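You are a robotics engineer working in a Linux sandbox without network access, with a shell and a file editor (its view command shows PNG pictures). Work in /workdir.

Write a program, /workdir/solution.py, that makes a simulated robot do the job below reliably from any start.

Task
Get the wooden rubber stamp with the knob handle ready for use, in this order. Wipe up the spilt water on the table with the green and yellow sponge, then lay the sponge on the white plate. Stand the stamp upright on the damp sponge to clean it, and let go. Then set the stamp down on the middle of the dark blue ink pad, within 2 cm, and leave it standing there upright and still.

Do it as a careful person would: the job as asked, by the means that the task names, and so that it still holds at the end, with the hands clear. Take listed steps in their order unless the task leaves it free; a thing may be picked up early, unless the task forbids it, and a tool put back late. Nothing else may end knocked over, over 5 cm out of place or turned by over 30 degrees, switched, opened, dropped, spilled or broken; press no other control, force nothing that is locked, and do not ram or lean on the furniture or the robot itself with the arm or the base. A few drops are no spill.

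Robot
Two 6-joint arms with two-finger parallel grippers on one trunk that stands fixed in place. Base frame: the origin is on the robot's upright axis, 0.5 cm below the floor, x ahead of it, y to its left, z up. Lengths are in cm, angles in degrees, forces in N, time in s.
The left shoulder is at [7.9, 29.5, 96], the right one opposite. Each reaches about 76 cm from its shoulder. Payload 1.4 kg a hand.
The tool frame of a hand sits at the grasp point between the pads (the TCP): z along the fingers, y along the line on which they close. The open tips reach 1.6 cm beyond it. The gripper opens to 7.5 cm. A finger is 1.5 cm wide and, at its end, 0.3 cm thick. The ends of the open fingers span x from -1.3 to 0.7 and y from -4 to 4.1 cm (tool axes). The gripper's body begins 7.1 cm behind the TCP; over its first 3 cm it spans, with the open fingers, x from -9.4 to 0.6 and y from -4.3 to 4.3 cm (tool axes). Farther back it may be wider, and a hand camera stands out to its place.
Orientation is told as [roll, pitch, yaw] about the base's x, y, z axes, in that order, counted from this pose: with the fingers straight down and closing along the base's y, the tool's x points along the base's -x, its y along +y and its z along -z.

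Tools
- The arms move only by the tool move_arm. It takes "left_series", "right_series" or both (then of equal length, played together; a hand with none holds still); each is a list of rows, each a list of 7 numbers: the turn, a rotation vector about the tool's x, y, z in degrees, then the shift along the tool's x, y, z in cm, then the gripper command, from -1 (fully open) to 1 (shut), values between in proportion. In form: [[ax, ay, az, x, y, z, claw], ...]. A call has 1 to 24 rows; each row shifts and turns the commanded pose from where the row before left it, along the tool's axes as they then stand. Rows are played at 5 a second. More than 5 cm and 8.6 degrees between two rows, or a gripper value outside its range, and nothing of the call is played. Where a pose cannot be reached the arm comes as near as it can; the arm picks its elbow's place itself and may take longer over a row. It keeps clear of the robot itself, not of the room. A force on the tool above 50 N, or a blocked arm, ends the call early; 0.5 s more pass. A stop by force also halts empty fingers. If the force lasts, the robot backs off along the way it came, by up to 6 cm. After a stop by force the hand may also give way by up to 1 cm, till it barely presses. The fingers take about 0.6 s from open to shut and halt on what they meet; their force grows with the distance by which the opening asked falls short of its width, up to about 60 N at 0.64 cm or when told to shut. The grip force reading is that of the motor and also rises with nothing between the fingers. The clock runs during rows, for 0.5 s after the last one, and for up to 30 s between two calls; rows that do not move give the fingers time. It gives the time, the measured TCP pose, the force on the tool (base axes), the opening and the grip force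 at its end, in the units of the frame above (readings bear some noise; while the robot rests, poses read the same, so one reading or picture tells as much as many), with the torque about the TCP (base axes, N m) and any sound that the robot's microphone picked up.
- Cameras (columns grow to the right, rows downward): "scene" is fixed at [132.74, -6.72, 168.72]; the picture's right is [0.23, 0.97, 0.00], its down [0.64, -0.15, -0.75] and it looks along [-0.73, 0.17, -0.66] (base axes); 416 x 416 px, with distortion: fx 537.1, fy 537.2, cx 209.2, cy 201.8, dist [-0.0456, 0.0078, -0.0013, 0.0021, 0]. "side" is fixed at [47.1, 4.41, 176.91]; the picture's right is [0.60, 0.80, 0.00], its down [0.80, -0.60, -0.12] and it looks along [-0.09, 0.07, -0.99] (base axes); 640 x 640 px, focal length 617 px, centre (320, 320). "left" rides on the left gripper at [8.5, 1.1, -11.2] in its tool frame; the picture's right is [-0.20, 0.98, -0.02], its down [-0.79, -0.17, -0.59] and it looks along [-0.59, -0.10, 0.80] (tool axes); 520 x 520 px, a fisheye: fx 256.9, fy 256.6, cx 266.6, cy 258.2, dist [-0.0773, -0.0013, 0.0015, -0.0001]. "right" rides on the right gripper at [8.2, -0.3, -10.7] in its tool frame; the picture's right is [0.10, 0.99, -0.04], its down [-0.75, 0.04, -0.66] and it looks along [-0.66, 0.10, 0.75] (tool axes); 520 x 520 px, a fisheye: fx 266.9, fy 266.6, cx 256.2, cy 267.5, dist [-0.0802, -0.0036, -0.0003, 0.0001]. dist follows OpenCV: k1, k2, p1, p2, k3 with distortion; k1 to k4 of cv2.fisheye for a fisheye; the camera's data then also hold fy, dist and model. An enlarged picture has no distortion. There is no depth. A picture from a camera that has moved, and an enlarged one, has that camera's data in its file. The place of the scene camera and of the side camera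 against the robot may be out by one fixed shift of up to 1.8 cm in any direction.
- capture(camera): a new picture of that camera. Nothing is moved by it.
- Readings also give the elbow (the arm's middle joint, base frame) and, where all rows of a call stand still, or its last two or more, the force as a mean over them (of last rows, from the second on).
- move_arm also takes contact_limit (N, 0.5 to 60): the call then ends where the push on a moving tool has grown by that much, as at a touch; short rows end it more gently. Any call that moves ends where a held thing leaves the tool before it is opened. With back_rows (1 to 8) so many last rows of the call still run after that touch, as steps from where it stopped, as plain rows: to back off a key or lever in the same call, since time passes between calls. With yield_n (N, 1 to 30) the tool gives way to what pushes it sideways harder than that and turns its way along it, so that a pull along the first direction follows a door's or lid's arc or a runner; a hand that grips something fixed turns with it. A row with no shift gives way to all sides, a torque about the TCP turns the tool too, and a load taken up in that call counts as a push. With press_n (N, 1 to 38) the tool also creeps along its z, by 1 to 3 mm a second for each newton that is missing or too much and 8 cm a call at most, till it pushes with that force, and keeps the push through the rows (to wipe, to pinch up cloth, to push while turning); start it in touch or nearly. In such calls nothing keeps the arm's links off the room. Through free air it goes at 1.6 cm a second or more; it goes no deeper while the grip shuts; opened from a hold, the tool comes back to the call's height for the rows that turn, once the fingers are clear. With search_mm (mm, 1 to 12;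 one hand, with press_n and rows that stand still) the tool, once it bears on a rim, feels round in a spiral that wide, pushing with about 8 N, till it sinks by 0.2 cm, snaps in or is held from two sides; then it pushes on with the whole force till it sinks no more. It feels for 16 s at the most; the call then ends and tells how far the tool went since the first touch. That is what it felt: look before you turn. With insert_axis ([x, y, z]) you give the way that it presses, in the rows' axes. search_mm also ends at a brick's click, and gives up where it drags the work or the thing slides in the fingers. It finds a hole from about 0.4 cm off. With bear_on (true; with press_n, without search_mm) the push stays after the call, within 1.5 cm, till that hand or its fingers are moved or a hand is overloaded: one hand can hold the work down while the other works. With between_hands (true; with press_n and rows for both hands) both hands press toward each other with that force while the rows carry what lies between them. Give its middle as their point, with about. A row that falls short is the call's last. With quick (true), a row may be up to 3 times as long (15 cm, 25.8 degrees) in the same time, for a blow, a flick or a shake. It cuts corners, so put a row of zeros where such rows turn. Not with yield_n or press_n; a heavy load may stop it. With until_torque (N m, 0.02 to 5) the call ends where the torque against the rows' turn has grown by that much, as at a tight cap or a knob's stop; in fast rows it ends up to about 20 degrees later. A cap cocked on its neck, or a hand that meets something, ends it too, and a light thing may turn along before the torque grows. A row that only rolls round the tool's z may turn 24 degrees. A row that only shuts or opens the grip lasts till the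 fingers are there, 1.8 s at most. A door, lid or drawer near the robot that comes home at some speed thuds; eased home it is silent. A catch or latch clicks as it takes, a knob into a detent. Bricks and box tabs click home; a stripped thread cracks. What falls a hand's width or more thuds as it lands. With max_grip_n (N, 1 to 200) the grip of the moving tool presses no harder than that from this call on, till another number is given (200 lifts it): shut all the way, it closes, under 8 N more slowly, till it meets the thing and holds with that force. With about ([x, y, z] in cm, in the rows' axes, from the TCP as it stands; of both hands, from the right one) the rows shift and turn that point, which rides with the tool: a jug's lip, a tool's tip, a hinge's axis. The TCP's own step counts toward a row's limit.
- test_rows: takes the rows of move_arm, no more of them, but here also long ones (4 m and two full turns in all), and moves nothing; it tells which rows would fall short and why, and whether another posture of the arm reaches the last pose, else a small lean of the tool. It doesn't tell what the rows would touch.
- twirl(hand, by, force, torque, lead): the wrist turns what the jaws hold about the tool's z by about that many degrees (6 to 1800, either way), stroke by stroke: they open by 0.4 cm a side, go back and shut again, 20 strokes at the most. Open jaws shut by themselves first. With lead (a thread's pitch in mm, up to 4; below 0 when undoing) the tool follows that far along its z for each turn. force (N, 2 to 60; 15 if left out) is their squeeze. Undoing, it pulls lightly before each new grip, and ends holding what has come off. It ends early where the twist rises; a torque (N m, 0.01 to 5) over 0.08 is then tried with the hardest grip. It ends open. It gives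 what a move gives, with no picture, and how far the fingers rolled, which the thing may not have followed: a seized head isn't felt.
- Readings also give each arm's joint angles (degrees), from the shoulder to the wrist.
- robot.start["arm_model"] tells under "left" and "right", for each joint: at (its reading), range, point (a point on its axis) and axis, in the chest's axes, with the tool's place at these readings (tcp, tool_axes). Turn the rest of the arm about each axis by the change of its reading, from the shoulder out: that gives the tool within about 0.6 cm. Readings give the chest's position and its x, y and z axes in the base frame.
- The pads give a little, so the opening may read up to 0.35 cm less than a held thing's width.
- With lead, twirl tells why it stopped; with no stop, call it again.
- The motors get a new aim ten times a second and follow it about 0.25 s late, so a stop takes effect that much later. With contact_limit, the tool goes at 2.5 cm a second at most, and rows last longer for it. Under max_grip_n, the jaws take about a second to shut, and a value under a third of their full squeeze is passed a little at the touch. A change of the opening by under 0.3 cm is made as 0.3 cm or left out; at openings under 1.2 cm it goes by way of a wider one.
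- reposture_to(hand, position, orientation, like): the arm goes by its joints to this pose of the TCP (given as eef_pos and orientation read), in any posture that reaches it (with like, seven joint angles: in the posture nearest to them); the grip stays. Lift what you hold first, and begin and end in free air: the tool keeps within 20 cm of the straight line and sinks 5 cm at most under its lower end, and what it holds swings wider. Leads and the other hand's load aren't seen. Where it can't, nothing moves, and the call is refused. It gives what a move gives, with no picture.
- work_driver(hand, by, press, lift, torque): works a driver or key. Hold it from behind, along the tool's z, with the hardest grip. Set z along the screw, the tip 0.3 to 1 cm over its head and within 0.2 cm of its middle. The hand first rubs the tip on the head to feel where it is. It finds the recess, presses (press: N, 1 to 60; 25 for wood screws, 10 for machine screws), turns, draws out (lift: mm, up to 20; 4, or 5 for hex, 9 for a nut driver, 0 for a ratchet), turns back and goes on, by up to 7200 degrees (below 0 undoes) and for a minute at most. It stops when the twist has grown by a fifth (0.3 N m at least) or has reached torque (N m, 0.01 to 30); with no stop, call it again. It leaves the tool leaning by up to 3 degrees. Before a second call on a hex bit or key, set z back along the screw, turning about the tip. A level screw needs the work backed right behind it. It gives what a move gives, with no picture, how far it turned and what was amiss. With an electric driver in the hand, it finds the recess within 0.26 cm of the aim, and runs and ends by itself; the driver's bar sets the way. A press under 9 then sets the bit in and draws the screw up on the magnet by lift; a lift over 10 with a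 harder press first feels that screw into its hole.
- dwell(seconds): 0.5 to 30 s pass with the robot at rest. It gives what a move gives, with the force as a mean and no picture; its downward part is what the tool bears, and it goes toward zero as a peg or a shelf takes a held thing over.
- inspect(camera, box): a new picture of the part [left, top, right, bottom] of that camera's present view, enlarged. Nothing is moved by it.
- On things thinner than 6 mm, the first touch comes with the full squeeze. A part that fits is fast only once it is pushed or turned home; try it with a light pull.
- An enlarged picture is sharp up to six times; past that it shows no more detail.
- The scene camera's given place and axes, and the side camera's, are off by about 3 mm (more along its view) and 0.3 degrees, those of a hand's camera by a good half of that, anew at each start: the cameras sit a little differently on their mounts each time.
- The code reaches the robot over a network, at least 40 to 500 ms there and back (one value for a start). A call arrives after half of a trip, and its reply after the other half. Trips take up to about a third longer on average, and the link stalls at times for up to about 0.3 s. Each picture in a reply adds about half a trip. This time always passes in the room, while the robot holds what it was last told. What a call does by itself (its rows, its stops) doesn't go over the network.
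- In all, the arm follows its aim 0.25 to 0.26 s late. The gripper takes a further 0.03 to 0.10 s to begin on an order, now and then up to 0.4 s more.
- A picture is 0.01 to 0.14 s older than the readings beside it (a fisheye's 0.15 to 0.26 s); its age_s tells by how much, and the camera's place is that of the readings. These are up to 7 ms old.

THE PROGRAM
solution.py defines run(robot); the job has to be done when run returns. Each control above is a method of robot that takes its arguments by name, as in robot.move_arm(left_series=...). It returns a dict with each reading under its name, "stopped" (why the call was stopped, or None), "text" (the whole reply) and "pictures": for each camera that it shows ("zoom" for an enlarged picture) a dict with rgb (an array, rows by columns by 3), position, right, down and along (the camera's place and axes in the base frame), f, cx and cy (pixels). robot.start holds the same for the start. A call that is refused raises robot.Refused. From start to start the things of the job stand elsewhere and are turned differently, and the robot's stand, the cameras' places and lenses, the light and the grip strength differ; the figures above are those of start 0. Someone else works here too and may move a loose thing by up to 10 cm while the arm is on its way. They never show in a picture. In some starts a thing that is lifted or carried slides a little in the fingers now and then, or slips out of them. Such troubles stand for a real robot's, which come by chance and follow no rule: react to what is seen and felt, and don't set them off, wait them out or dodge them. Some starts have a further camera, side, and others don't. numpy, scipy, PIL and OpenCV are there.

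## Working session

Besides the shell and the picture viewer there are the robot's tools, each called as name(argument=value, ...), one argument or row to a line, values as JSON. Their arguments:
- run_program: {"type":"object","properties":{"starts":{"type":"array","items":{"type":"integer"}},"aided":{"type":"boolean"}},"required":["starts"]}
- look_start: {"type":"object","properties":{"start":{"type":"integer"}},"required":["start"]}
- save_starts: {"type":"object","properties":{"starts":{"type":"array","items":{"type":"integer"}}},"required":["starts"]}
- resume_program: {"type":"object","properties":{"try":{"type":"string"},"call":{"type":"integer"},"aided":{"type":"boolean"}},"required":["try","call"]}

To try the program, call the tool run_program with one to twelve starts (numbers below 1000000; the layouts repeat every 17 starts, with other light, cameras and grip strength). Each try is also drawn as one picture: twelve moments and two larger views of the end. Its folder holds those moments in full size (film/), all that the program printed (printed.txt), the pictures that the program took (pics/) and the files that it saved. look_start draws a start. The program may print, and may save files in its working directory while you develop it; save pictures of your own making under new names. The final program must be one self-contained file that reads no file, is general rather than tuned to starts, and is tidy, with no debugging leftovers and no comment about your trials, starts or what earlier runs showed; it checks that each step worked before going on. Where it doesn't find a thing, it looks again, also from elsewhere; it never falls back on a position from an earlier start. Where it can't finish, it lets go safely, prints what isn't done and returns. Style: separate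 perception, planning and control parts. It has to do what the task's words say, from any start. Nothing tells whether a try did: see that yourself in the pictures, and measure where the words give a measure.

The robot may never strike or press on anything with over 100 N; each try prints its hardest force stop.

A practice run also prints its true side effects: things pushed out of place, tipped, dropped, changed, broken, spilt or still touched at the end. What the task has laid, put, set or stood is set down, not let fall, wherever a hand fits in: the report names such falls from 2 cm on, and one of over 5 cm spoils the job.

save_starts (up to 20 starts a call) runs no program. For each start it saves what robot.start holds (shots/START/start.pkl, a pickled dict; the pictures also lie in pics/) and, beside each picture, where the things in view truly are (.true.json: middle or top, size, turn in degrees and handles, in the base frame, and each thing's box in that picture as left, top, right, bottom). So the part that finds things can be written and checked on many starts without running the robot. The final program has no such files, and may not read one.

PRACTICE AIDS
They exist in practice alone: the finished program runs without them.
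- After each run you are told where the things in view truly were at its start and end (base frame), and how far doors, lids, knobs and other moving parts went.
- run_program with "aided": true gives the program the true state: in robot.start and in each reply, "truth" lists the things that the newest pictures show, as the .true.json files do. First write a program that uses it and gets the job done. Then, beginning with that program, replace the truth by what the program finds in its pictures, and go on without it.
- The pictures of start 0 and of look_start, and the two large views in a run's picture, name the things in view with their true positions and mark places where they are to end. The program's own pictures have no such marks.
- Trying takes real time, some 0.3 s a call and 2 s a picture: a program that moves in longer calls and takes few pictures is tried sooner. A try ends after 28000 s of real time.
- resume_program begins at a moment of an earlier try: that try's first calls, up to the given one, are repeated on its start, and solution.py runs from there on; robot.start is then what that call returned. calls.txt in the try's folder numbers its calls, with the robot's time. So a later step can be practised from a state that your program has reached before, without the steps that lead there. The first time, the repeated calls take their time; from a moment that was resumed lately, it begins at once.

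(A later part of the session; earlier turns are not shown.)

View /tmp/f.png

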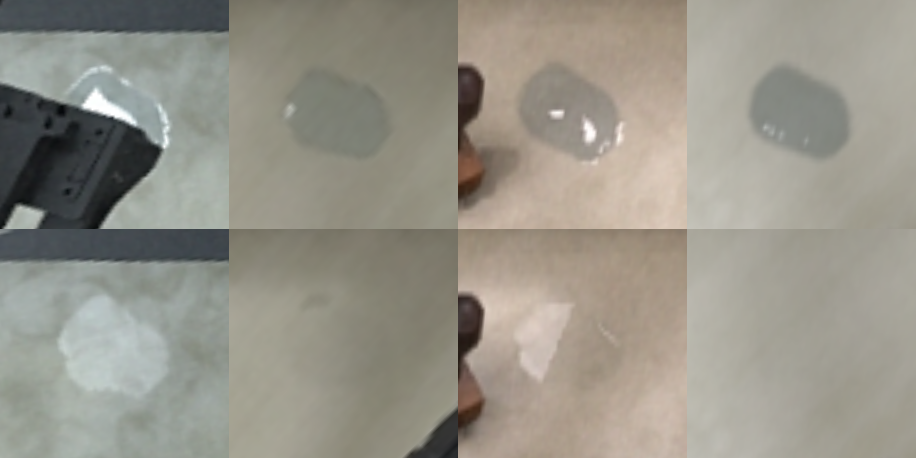

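run_program(
  starts=[612,614,616,619,620,622,623,624,625,627,628,640],
)

```text
start 612: the program ran to its end; ended at 300 s after 364 calls; force stops 0; side effects: none; picture: runs/030_start612/film.png
truly, at the start (base frame, cm): sponge middle [41.7, -2.6, 78.1]; side plate middle [66.9, 4.4, 77.4], turned 18.0 degrees; rubber stamp middle [51.0, 8.8, 80.4], turned 69.0 degrees; ink pad middle [57.4, 28.9, 77.2], turned -173.0 degrees; pedestal pen drawer middle [35.2, 35.4, 55.3], slid to 5.59 (shut 0.0, open 38.0)
truly, at the end (base frame, cm): sponge middle [66.3, 3.9, 78.7]; side plate middle [66.9, 4.4, 77.4], turned 18.0 degrees; rubber stamp middle [60.8, 28.6, 81.8], turned 89.0 degrees; ink pad middle [60.5, 28.9, 77.2], turned -174.0 degrees; loan scanner middle [38.7, 58.9, 93.7], turned -39.0 degrees
truly, parts that move: pedestal pen drawer slides from 0 (shut) to 380 (open) mm: 55.9 at the start, 55.9 to 55.9 on the way, 55.9 at the end; pedestal bindery drawer slides from 0 (shut) to 380 (open) mm: 69.1 at the start, 69.1 to 69.1 on the way, 69.1 at the end; television remote three button slides from 0 (shut) to 2 (open) mm: -0 at the start, -0 to -0 on the way, -0 at the end; television remote back button slides from 0 (shut) to 2 (open) mm: -0 at the start, -0 to -0 on the way, -0 at the end; label printer print button slides from 0 (shut) to 3 (open) mm: -0 at the start, -0 to -0 on the way, -0 at the end; air conditioner remote turbo button slides from 0 (shut) to 2 (open) mm: -0 at the start, -0 to -0 on the way, -0 at the end; air conditioner remote eco button slides from 0 (shut) to 2 (open) mm: -0 at the start, -0 to -0 on the way, -0 at the end; air conditioner remote cooler button slides from 0 (shut) to 2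 (open) mm: -0 at the start, -0 to -0 on the way, -0 at the end
Trying again: the stamp doesn't sit well on the pad
Trying again: the stamp doesn't sit well on the pad
Trying again: the stamp has turned in the fingers
Trying again: the stamp doesn't sit well on the pad
Trying again: the stamp has turned in the fingers
Trying again: the stamp doesn't sit well on the pad
Done: the table is dry, the sponge is on the plate and the stamp stands on the ink pad.

start 614: the program ran to its end; ended at 278 s after 273 calls; force stops 0; side effects: none; picture: runs/030_start614/film.png
truly, at the start (base frame, cm): sponge middle [29.1, 3.2, 77.0]; side plate middle [58.6, -18.3, 76.3], turned -65.0 degrees; rubber stamp middle [55.5, 22.4, 79.3], turned 35.0 degrees; ink pad middle [71.1, 12.0, 76.1], turned 53.0 degrees
truly, at the end (base frame, cm): sponge middle [58.3, -18.1, 77.6]; side plate middle [58.6, -18.3, 76.3], turned -65.0 degrees; rubber stamp middle [71.2, 12.1, 80.7], turned -10.0 degrees; ink pad middle [71.2, 12.0, 76.1], turned 53.0 degrees
truly, parts that move: pedestal pen drawer slides from 0 (shut) to 380 (open) mm: 71.5 at the start, 71.5 to 71.5 on the way, 71.5 at the end; television remote three button slides from 0 (shut) to 2 (open) mm: -0 at the start, -0 to -0 on the way, -0 at the end; television remote back button slides from 0 (shut) to 2 (open) mm: -0 at the start, -0 to -0 on the way, -0 at the end; air conditioner remote turbo button slides from 0 (shut) to 2 (open) mm: -0 at the start, -0 to -0 on the way, -0 at the end; television remote one button slides from 0 (shut) to 2 (open) mm: -0 at the start, -0 to -0 on the way, -0 at the end; label printer print button slides from 0 (shut) to 3 (open) mm: -0 at the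 start, -0 to -0 on the way, -0 at the end; air conditioner remote cooler button slides from 0 (shut) to 2 (open) mm: -0 at the start, -0 to -0 on the way, -0 at the end; air conditioner remote eco button slides from 0 (shut) to 2 (open) mm: -0 at the start, -0 to -0 on the way, -0 at the end
Done: the table is dry, the sponge is on the plate and the stamp stands on the ink pad.

start 616: the program ran to its end; ended at 306 s after 334 calls; force stops 0; side effects: none; picture: runs/030_start616/film.png
truly, at the start (base frame, cm): sponge middle [45.7, 16.4, 76.7]; side plate middle [60.7, -15.4, 76.1], turned -128.0 degrees; rubber stamp middle [56.0, 31.1, 79.1], turned 25.0 degrees; ink pad middle [67.5, 3.6, 75.8], turned -58.0 degrees
truly, at the end (base frame, cm): sponge middle [60.7, -15.4, 77.4]; side plate middle [60.7, -15.4, 76.1], turned -128.0 degrees; rubber stamp middle [67.7, 3.8, 80.5], turned -20.0 degrees; ink pad middle [67.5, 3.6, 75.8], turned -58.0 degrees
truly, parts that move: pedestal pen drawer slides from 0 (shut) to 380 (open) mm: 0 at the start, 0 to 0 on the way, 0 at the end; television remote back button slides from 0 (shut) to 2 (open) mm: -0 at the start, -0 to -0 on the way, -0 at the end; television remote three button slides from 0 (shut) to 2 (open) mm: -0 at the start, -0 to -0 on the way, -0 at the end; label printer print button slides from 0 (shut) to 3 (open) mm: -0 at the start, -0 to -0 on the way, -0 at the end; television remote two button slides from 0 (shut) to 2 (open) mm: -0 at the start, -0 to -0 on the way, -0 at the end; television remote one button slides from 0 (shut) to 2 (open) mm: -0 at the start, -0 to -0 on the way, -0 at the end; air conditioner remote turbo button slides from 0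 (shut) to 2 (open) mm: -0 at the start, -0 to -0 on the way, -0 at the end; television remote mute button slides from 0 (shut) to 2 (open) mm: -0 at the start, -0 to -0 on the way, -0 at the end
Done: the table is dry, the sponge is on the plate and the stamp stands on the ink pad.

start 619: the program ran to its end; ended at 281 s after 278 calls; force stops 0; side effects: none; picture: runs/030_start619/film.png
truly, at the start (base frame, cm): sponge middle [31.6, -8.0, 78.5]; side plate middle [46.3, -20.6, 77.9], turned -6.0 degrees; rubber stamp middle [29.8, 9.1, 80.8], turned 27.0 degrees; ink pad middle [52.2, 16.6, 77.6], turned 121.0 degrees
truly, at the end (base frame, cm): sponge middle [46.1, -20.5, 79.1]; side plate middle [46.3, -20.6, 77.9], turned -6.0 degrees; rubber stamp middle [52.3, 16.5, 82.2], turned 11.0 degrees; ink pad middle [52.2, 16.6, 77.6], turned 121.0 degrees; loan scanner middle [45.1, 51.8, 94.1], turned -51.0 degrees; loan scanner return button middle [56.3, 55.7, 82.6], slid to -0.0 (shut 0.0, open 0.3); loan scanner lend button middle [51.3, 61.9, 82.6], slid to -0.0 (shut 0.0, open 0.3)
truly, parts that move: loan scanner return button slides from 0 (shut) to 3 (open) mm: -0 at the start, -0 to -0 on the way, -0 at the end; loan scanner lend button slides from 0 (shut) to 3 (open) mm: -0 at the start, -0 to -0 on the way, -0 at the end; pedestal pen drawer slides from 0 (shut) to 380 (open) mm: 41.9 at the start, 41.9 to 41.9 on the way, 41.9 at the end; label printer print button slides from 0 (shut) to 3 (open) mm: -0 at the start, -0 to -0 on the way, -0 at the end; pedestal bindery drawer slides from 0 (shut) to 380 (open) mm: 0 at the start, 0 to 0 on the way, 0 at the end; label printer lid turns from 0 (shut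) to 100 (open) degrees: -0 at the start, -0 to -0 on the way, -0 at the end; air conditioner remote turbo button slides from 0 (shut) to 2 (open) mm: -0 at the start, -0 to -0 on the way, -0 at the end; television remote back button slides from 0 (shut) to 2 (open) mm: -0 at the start, -0 to -0 on the way, -0 at the end
Done: the table is dry, the sponge is on the plate and the stamp stands on the ink pad.

start 620: the program ran to its end; ended at 165 s after 216 calls; force stops 0; side effects: none; picture: runs/030_start620/film.png
truly, at the start (base frame, cm): sponge middle [32.3, 0.6, 78.5]; side plate middle [47.0, -13.9, 77.8], turned -129.0 degrees; rubber stamp middle [50.3, 24.4, 80.8], turned 57.0 degrees; ink pad middle [57.0, 5.8, 77.5], turned 120.0 degrees
truly, at the end (base frame, cm): sponge middle [47.0, -14.0, 79.1]; side plate middle [47.0, -13.9, 77.8], turned -129.0 degrees; rubber stamp middle [57.0, 5.7, 82.2], turned 30.0 degrees; ink pad middle [57.0, 5.8, 77.5], turned 120.0 degrees; loan scanner middle [44.7, 54.2, 94.1], turned -46.0 degrees
truly, parts that move: pedestal pen drawer slides from 0 (shut) to 380 (open) mm: 45.1 at the start, 45.1 to 45.1 on the way, 45.1 at the end; loan scanner return button slides from 0 (shut) to 3 (open) mm: -0 at the start, -0 to -0 on the way, -0 at the end; loan scanner lend button slides from 0 (shut) to 3 (open) mm: -0 at the start, -0 to -0 on the way, -0 at the end; television remote back button slides from 0 (shut) to 2 (open) mm: -0 at the start, -0 to -0 on the way, -0 at the end; television remote three button slides from 0 (shut) to 2 (open) mm: -0 at the start, -0 to -0 on the way, -0 at the end; television remote two button slides from 0 (shut) to 2 (open) mm: -0 at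 the start, -0 to -0 on the way, -0 at the end; television remote one button slides from 0 (shut) to 2 (open) mm: -0 at the start, -0 to -0 on the way, -0 at the end; television remote mute button slides from 0 (shut) to 2 (open) mm: -0 at the start, -0 to -0 on the way, -0 at the end
Done: the table is dry, the sponge is on the plate and the stamp stands on the ink pad.

start 622: the program ran to its end; ended at 240 s after 224 calls; force stops 0; side effects: none; picture: runs/030_start622/film.png
truly, at the start (base frame, cm): sponge middle [37.1, 5.7, 77.6]; side plate middle [49.3, -19.9, 76.9], turned 148.0 degrees; rubber stamp middle [41.7, 18.4, 79.9], turned 23.0 degrees; ink pad middle [57.9, 15.7, 76.7], turned -66.0 degrees
truly, at the end (base frame, cm): sponge middle [57.5, -24.0, 78.2]; side plate middle [57.7, -24.2, 76.9], turned 148.0 degrees; rubber stamp middle [57.7, 16.1, 81.3], turned 10.0 degrees; ink pad middle [57.9, 15.7, 76.7], turned -66.0 degrees
truly, parts that move: loan scanner return button slides from 0 (shut) to 3 (open) mm: -0 at the start, -0 to -0 on the way, -0 at the end; label printer print button slides from 0 (shut) to 3 (open) mm: -0 at the start, -0 to -0 on the way, -0 at the end; label printer lid turns from 0 (shut) to 100 (open) degrees: -0 at the start, -0 to -0 on the way, -0 at the end; television remote back button slides from 0 (shut) to 2 (open) mm: -0 at the start, -0 to -0 on the way, -0 at the end; television remote three button slides from 0 (shut) to 2 (open) mm: -0 at the start, -0 to -0 on the way, -0 at the end; television remote two button slides from 0 (shut) to 2 (open) mm: -0 at the start, -0 to -0 on the way, -0 at the end
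Done: the table is dry, the sponge is on the plate and the stamp stands on the ink pad.

start 623: the program ran to its end; ended at 37 s after 65 calls; force stops 0; side effects: sponge was laid on the spill, not wiped over it; picture: runs/030_start623/film.png
truly, at the start (base frame, cm): sponge middle [33.4, -1.1, 77.5]; side plate middle [56.3, -18.9, 76.8], turned 143.0 degrees; rubber stamp middle [47.1, 15.1, 79.8], turned 28.0 degrees; ink pad middle [52.3, 7.8, 76.6], turned -74.0 degrees
truly, at the end (base frame, cm): sponge middle [33.4, -1.1, 77.5]; side plate middle [56.3, -18.9, 76.8], turned 143.0 degrees; rubber stamp middle [47.1, 15.1, 79.8], turned 28.0 degrees; ink pad middle [52.3, 7.8, 76.6], turned -74.0 degrees; loan scanner middle [40.0, 54.2, 93.1], turned -47.0 degrees; loan scanner return button middle [50.9, 58.9, 81.6], slid to -0.0 (shut 0.0, open 0.3); loan scanner lend button middle [45.5, 64.7, 81.6], slid to -0.0 (shut 0.0, open 0.3)
truly, parts that move: loan scanner return button slides from 0 (shut) to 3 (open) mm: -0 at the start, -0 to -0 on the way, -0 at the end; loan scanner lend button slides from 0 (shut) to 3 (open) mm: -0 at the start, -0 to -0 on the way, -0 at the end
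Trying again: no hand can get the sponge to the water
Trying again: no hand can get the sponge to the water
Trying again: no hand can get the sponge to the water
Trying again: no hand can get the sponge to the water
Trying again: no hand can get the sponge to the water
Trying again: no hand can get the sponge to the water
Trying again: no hand can get the sponge to the water
Trying again: no hand can get the sponge to the water
Trying again: no hand can get the sponge to the water
Trying again: no hand can get the sponge to the water
Stopped: no hand can get the sponge to the water. Not done: wipe up the water, lay the sponge on the plate, stand the stamp on the sponge, stand the stamp on the ink pad, check the result.

start 624: the program ran to its end; ended at 268 s after 223 calls; force stops 0; side effects: none; picture: runs/030_start624/film.png
truly, at the start (base frame, cm): sponge middle [27.4, 7.8, 78.3]; side plate middle [57.5, -11.9, 77.6], turned -133.0 degrees; rubber stamp middle [42.5, 28.1, 80.6], turned 50.0 degrees; ink pad middle [55.6, 30.2, 77.4], turned 32.0 degrees
truly, at the end (base frame, cm): sponge middle [57.7, -11.8, 78.9]; side plate middle [57.6, -11.9, 77.6], turned -133.0 degrees; rubber stamp middle [56.2, 30.4, 82.0], turned 50.0 degrees; ink pad middle [55.7, 30.2, 77.4], turned 32.0 degrees
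truly, parts that move: pedestal pen drawer slides from 0 (shut) to 380 (open) mm: 65.8 at the start, 65.8 to 65.8 on the way, 65.8 at the end; air conditioner remote turbo button slides from 0 (shut) to 2 (open) mm: -0 at the start, -0 to -0 on the way, -0 at the end; loan scanner return button slides from 0 (shut) to 3 (open) mm: -0 at the start, -0 to -0 on the way, -0 at the end; air conditioner remote eco button slides from 0 (shut) to 2 (open) mm: -0 at the start, -0 to -0 on the way, -0 at the end; label printer print button slides from 0 (shut) to 3 (open) mm: -0 at the start, -0 to -0 on the way, -0 at the end; loan scanner lend button slides from 0 (shut) to 3 (open) mm: -0 at the start, -0 to -0 on the way, -0 at the end; television remote back button slides from 0 (shut) to 2 (open) mm: -0 at the start, -0 to -0 on the way, -0 at the end; television remote three button slides from 0 (shut) to 2 (open) mm: -0 at the start, -0 to -0 on the way, -0 at the end
Done: the table is dry, the sponge is on the plate and the stamp stands on the ink pad.

start 625: the program ran to its end; ended at 192 s after 228 calls; force stops 0; side effects: none; picture: runs/030_start625/film.png
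truly, at the start (base frame, cm): sponge middle [38.6, 1.9, 77.9]; side plate middle [65.5, -11.9, 77.2], turned -146.0 degrees; rubber stamp middle [53.6, 21.2, 80.2], turned 44.0 degrees; ink pad middle [57.7, 7.2, 76.9], turned -168.0 degrees
truly, at the end (base frame, cm): sponge middle [65.7, -11.8, 78.5]; side plate middle [65.7, -11.8, 77.2], turned -146.0 degrees; rubber stamp middle [57.8, 7.6, 81.6], turned 40.0 degrees; ink pad middle [57.7, 7.2, 76.9], turned -168.0 degrees
truly, parts that move: television remote three button slides from 0 (shut) to 2 (open) mm: -0 at the start, -0 to -0 on the way, -0 at the end; television remote back button slides from 0 (shut) to 2 (open) mm: -0 at the start, -0 to -0 on the way, -0 at the end; loan scanner return button slides from 0 (shut) to 3 (open) mm: -0 at the start, -0 to -0 on the way, -0 at the end; air conditioner remote turbo button slides from 0 (shut) to 2 (open) mm: -0 at the start, -0 to -0 on the way, -0 at the end; pedestal pen drawer slides from 0 (shut) to 380 (open) mm: 0 at the start, 0 to 0 on the way, 0 at the end; air conditioner remote eco button slides from 0 (shut) to 2 (open) mm: -0 at the start, -0 to -0 on the way, -0 at the end; air conditioner remote cooler button slides from 0 (shut) to 2 (open) mm: -0 at the start, -0 to -0 on the way, -0 at the end; television remote two button slides from 0 (shut) to 2 (open) mm: -0 at the start, -0 to -0 on the way, -0 at the end
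Done: the table is dry, the sponge is on the plate and the stamp stands on the ink pad.

start 627: the program ran to its end; ended at 319 s after 326 calls; force stops 0; side effects: none; picture: runs/030_start627/film.png
truly, at the start (base frame, cm): sponge middle [54.9, 8.7, 76.8]; side plate middle [21.9, -6.8, 76.1], turned 20.0 degrees; rubber stamp middle [69.5, -9.0, 79.1], turned -23.0 degrees; ink pad middle [47.0, -17.4, 75.9], turned 115.0 degrees; pencil middle [47.2, -39.7, 75.5], turned -132.0 degrees; pencil middle [43.0, -42.8, 75.5], turned -131.0 degrees; bookplate card middle [25.5, -47.4, 75.2], turned -128.0 degrees
truly, at the end (base frame, cm): sponge middle [21.4, -7.1, 77.4]; side plate middle [20.8, -6.9, 76.1], turned 20.0 degrees; rubber stamp middle [47.1, -17.6, 80.5], turned -1.0 degrees; ink pad middle [47.0, -17.4, 75.9], turned 115.0 degrees; bookplate card middle [25.5, -47.4, 75.2], turned -128.0 degrees; library book middle [-1.9, -46.1, 76.4], turned -38.0 degrees; staple strip middle [21.7, -57.8, 75.5], turned -128.0 degrees; pencil middle [43.0, -42.8, 75.5], turned -131.0 degrees; staple strip middle [20.4, -59.6, 75.5], turned -128.0 degrees; pencil middle [47.2, -39.7, 75.5], turned -132.0 degrees; pencil middle [43.9, -51.5, 75.5], turned -137.0 degrees; cockled book middle [11.8, -67.9, 76.6], turned -126.0 degrees
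truly, parts that move: television remote back button slides from 0 (shut) to 2 (open) mm: -0 at the start, -0 to -0 on the way, -0 at the end; air conditioner remote turbo button slides from 0 (shut) to 2 (open) mm: -0 at the start, -0 to -0 on the way, -0 at the end; television remote three button slides from 0 (shut) to 2 (open) mm: -0 at the start, -0 to -0 on the way, -0 at the end; label printer print button slides from 0 (shut) to 3 (open) mm: -0 at the start, -0 to -0 on the way, -0 at the end; air conditioner remote eco button slides from 0 (shut) to 2 (open) mm: -0 at the start, -0 to -0 on the way, -0 at the end; air conditioner remote cooler button slides from 0 (shut) to 2 (open) mm: -0 at the start, -0 to -0 on the way, -0 at the end; air conditioner remote warmer button slides from 0 (shut) to 2 (open) mm: -0 at the start, -0 to -0 on the way, -0 at the end; air conditioner remote power button slides from 0 (shut) to 2 (open) mm: -0 at the start, -0 to -0 on the way, -0 at the end
Done: the table is dry, the sponge is on the plate and the stamp stands on the ink pad.

start 628: the program ran to its end; ended at 191 s after 224 calls; force stops 0; side effects: none; picture: runs/030_start628/film.png
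truly, at the start (base frame, cm): sponge middle [37.5, 8.7, 78.1]; side plate middle [51.2, -10.2, 77.4], turned 38.0 degrees; rubber stamp middle [51.6, 25.6, 80.4], turned 33.0 degrees; ink pad middle [63.5, 17.4, 77.1], turned -154.0 degrees
truly, at the end (base frame, cm): sponge middle [51.6, -10.2, 78.7]; side plate middle [51.2, -10.2, 77.4], turned 38.0 degrees; rubber stamp middle [63.7, 17.3, 81.8], turned 30.0 degrees; ink pad middle [63.6, 17.4, 77.1], turned -154.0 degrees
truly, parts that move: pedestal pen drawer slides from 0 (shut) to 380 (open) mm: 50.4 at the start, 50.4 to 50.4 on the way, 50.4 at the end; television remote three button slides from 0 (shut) to 2 (open) mm: -0 at the start, -0 to -0 on the way, -0 at the end; television remote back button slides from 0 (shut) to 2 (open) mm: -0 at the start, -0 to -0 on the way, -0 at the end; television remote one button slides from 0 (shut) to 2 (open) mm: -0 at the start, -0 to -0 on the way, -0 at the end; television remote two button slides from 0 (shut) to 2 (open) mm: -0 at the start, -0 to -0 on the way, -0 at the end; television remote mute button slides from 0 (shut) to 2 (open) mm: -0 at the start, -0 to -0 on the way, -0 at the end; television remote softer button slides from 0 (shut) to 2 (open) mm: -0 at the start, -0 to -0 on the way, -0 at the end; label printer print button slides from 0 (shut) to 3 (open) mm: -0 at the start, -0 to -0 on the way, -0 at the end
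Done: the table is dry, the sponge is on the plate and the stamp stands on the ink pad.

start 640: the program ran to its end; ended at 224 s after 282 calls; force stops 0; side effects: none; picture: runs/030_start640/film.png
truly, at the start (base frame, cm): sponge middle [33.4, -1.1, 77.5]; side plate middle [56.3, -18.9, 76.8], turned 143.0 degrees; rubber stamp middle [47.1, 15.1, 79.8], turned 28.0 degrees; ink pad middle [52.3, 7.8, 76.6], turned -74.0 degrees
truly, at the end (base frame, cm): sponge middle [56.3, -19.0, 78.1]; side plate middle [56.4, -18.9, 76.8], turned 143.0 degrees; rubber stamp middle [52.8, 8.1, 81.2], turned 10.0 degrees; ink pad middle [52.3, 7.8, 76.6], turned -74.0 degrees; loan scanner middle [40.0, 54.2, 93.1], turned -47.0 degrees; loan scanner return button middle [50.9, 58.9, 81.6], slid to -0.0 (shut 0.0, open 0.3); loan scanner lend button middle [45.5, 64.7, 81.6], slid to -0.0 (shut 0.0, open 0.3)
truly, parts that move: loan scanner return button slides from 0 (shut) to 3 (open) mm: -0 at the start, -0 to -0 on the way, -0 at the end; loan scanner lend button slides from 0 (shut) to 3 (open) mm: -0 at the start, -0 to -0 on the way, -0 at the end; pedestal bindery drawer slides from 0 (shut) to 380 (open) mm: 66.5 at the start, 66.5 to 66.5 on the way, 66.5 at the end; television remote three button slides from 0 (shut) to 2 (open) mm: -0 at the start, -0 to -0 on the way, -0 at the end; label printer lid turns from 0 (shut) to 100 (open) degrees: -0 at the start, -0 to -0 on the way, -0 at the end; label printer print button slides from 0 (shut) to 3 (open) mm: -0 at the start, -0 to -0 on the way, -0 at the end; air conditioner remote turbo button slides from 0 (shut) to 2 (open) mm: -0 at the start, -0 to -0 on the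 way, -0 at the end; air conditioner remote eco button slides from 0 (shut) to 2 (open) mm: -0 at the start, -0 to -0 on the way, -0 at the end
Done: the table is dry, the sponge is on the plate and the stamp stands on the ink pad.
```

```bash
cd /workdir && ls && wc -l src/* && md5sum solution.py && ls runs/030_start623 runs/030_start623/pics && cat runs/030_start623/printed.txt
```

```text
build.sh
dev
pics
runs
shots
solution.py
src
start0
   19 src/00_head.py
   78 src/10_geometry.py
  113 src/12_shapes.py
   77 src/13_kinematics.py
  340 src/14_pictures.py
  480 src/16_world.py
  374 src/30_planning.py
  526 src/40_control.py
 2007 total
3ffb32099ae688ed6fc85ce5b247bf4a  solution.py
runs/030_start623:
calls.txt
film
film.png
pics
printed.txt
solution.py

runs/030_start623/pics:
000_left.json
000_left.png
000_right.json
000_right.png
000_scene.json
000_scene.png
000_side.json
000_side.png
001_scene.json
001_scene.png
002_right.json
002_right.png
003_left.json
003_left.png
004_side.json
004_side.png
005_zoom.json
005_zoom.png
006_zoom.json
006_zoom.png
007_zoom.json
007_zoom.png
008_zoom.json
008_zoom.png
009_zoom.json
009_zoom.png
010_zoom.json
010_zoom.png
011_zoom.json
011_zoom.png
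012_zoom.json
012_zoom.png
018_scene.json
018_scene.png
019_side.json
019_side.png
020_left.json
020_left.png
021_right.json
021_right.png
023_scene.json
023_scene.png
024_side.json
024_side.png
025_left.json
025_left.png
026_right.json
026_right.png
028_scene.json
028_scene.png
029_side.json
029_side.png
030_left.json
030_left.png
031_right.json
031_right.png
033_scene.json
033_scene.png
034_side.json
034_side.png
035_left.json
035_left.png
036_right.json
036_right.png
038_scene.json
038_scene.png
039_side.json
039_side.png
040_left.json
040_left.png
041_right.json
041_right.png
043_scene.json
043_scene.png
044_side.json
044_side.png
045_left.json
045_left.png
046_right.json
046_right.png
048_scene.json
048_scene.png
049_side.json
049_side.png
050_left.json
050_left.png
051_right.json
051_right.png
053_scene.json
053_scene.png
054_side.json
054_side.png
055_left.json
055_left.png
056_right.json
056_right.png
058_scene.json
058_scene.png
059_side.json
059_side.png
060_left.json
060_left.png
061_right.json
061_right.png
063_scene.json
063_scene.png
064_side.json
064_side.png
065_left.json
065_left.png
066_right.json
066_right.png
Trying again: no hand can get the sponge to the water
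Trying again: no hand can get the sponge to the water
Trying again: no hand can get the sponge to the water
Trying again: no hand can get the sponge to the water
Trying again: no hand can get the sponge to the water
Trying again: no hand can get the sponge to the water
Trying again: no hand can get the sponge to the water
Trying again: no hand can get the sponge to the water
Trying again: no hand can get the sponge to the water
Trying again: no hand can get the sponge to the water
Stopped: no hand can get the sponge to the water. Not done: wipe up the water, lay the sponge on the plate, stand the stamp on the sponge, stand the stamp on the ink pad, check the result.
```

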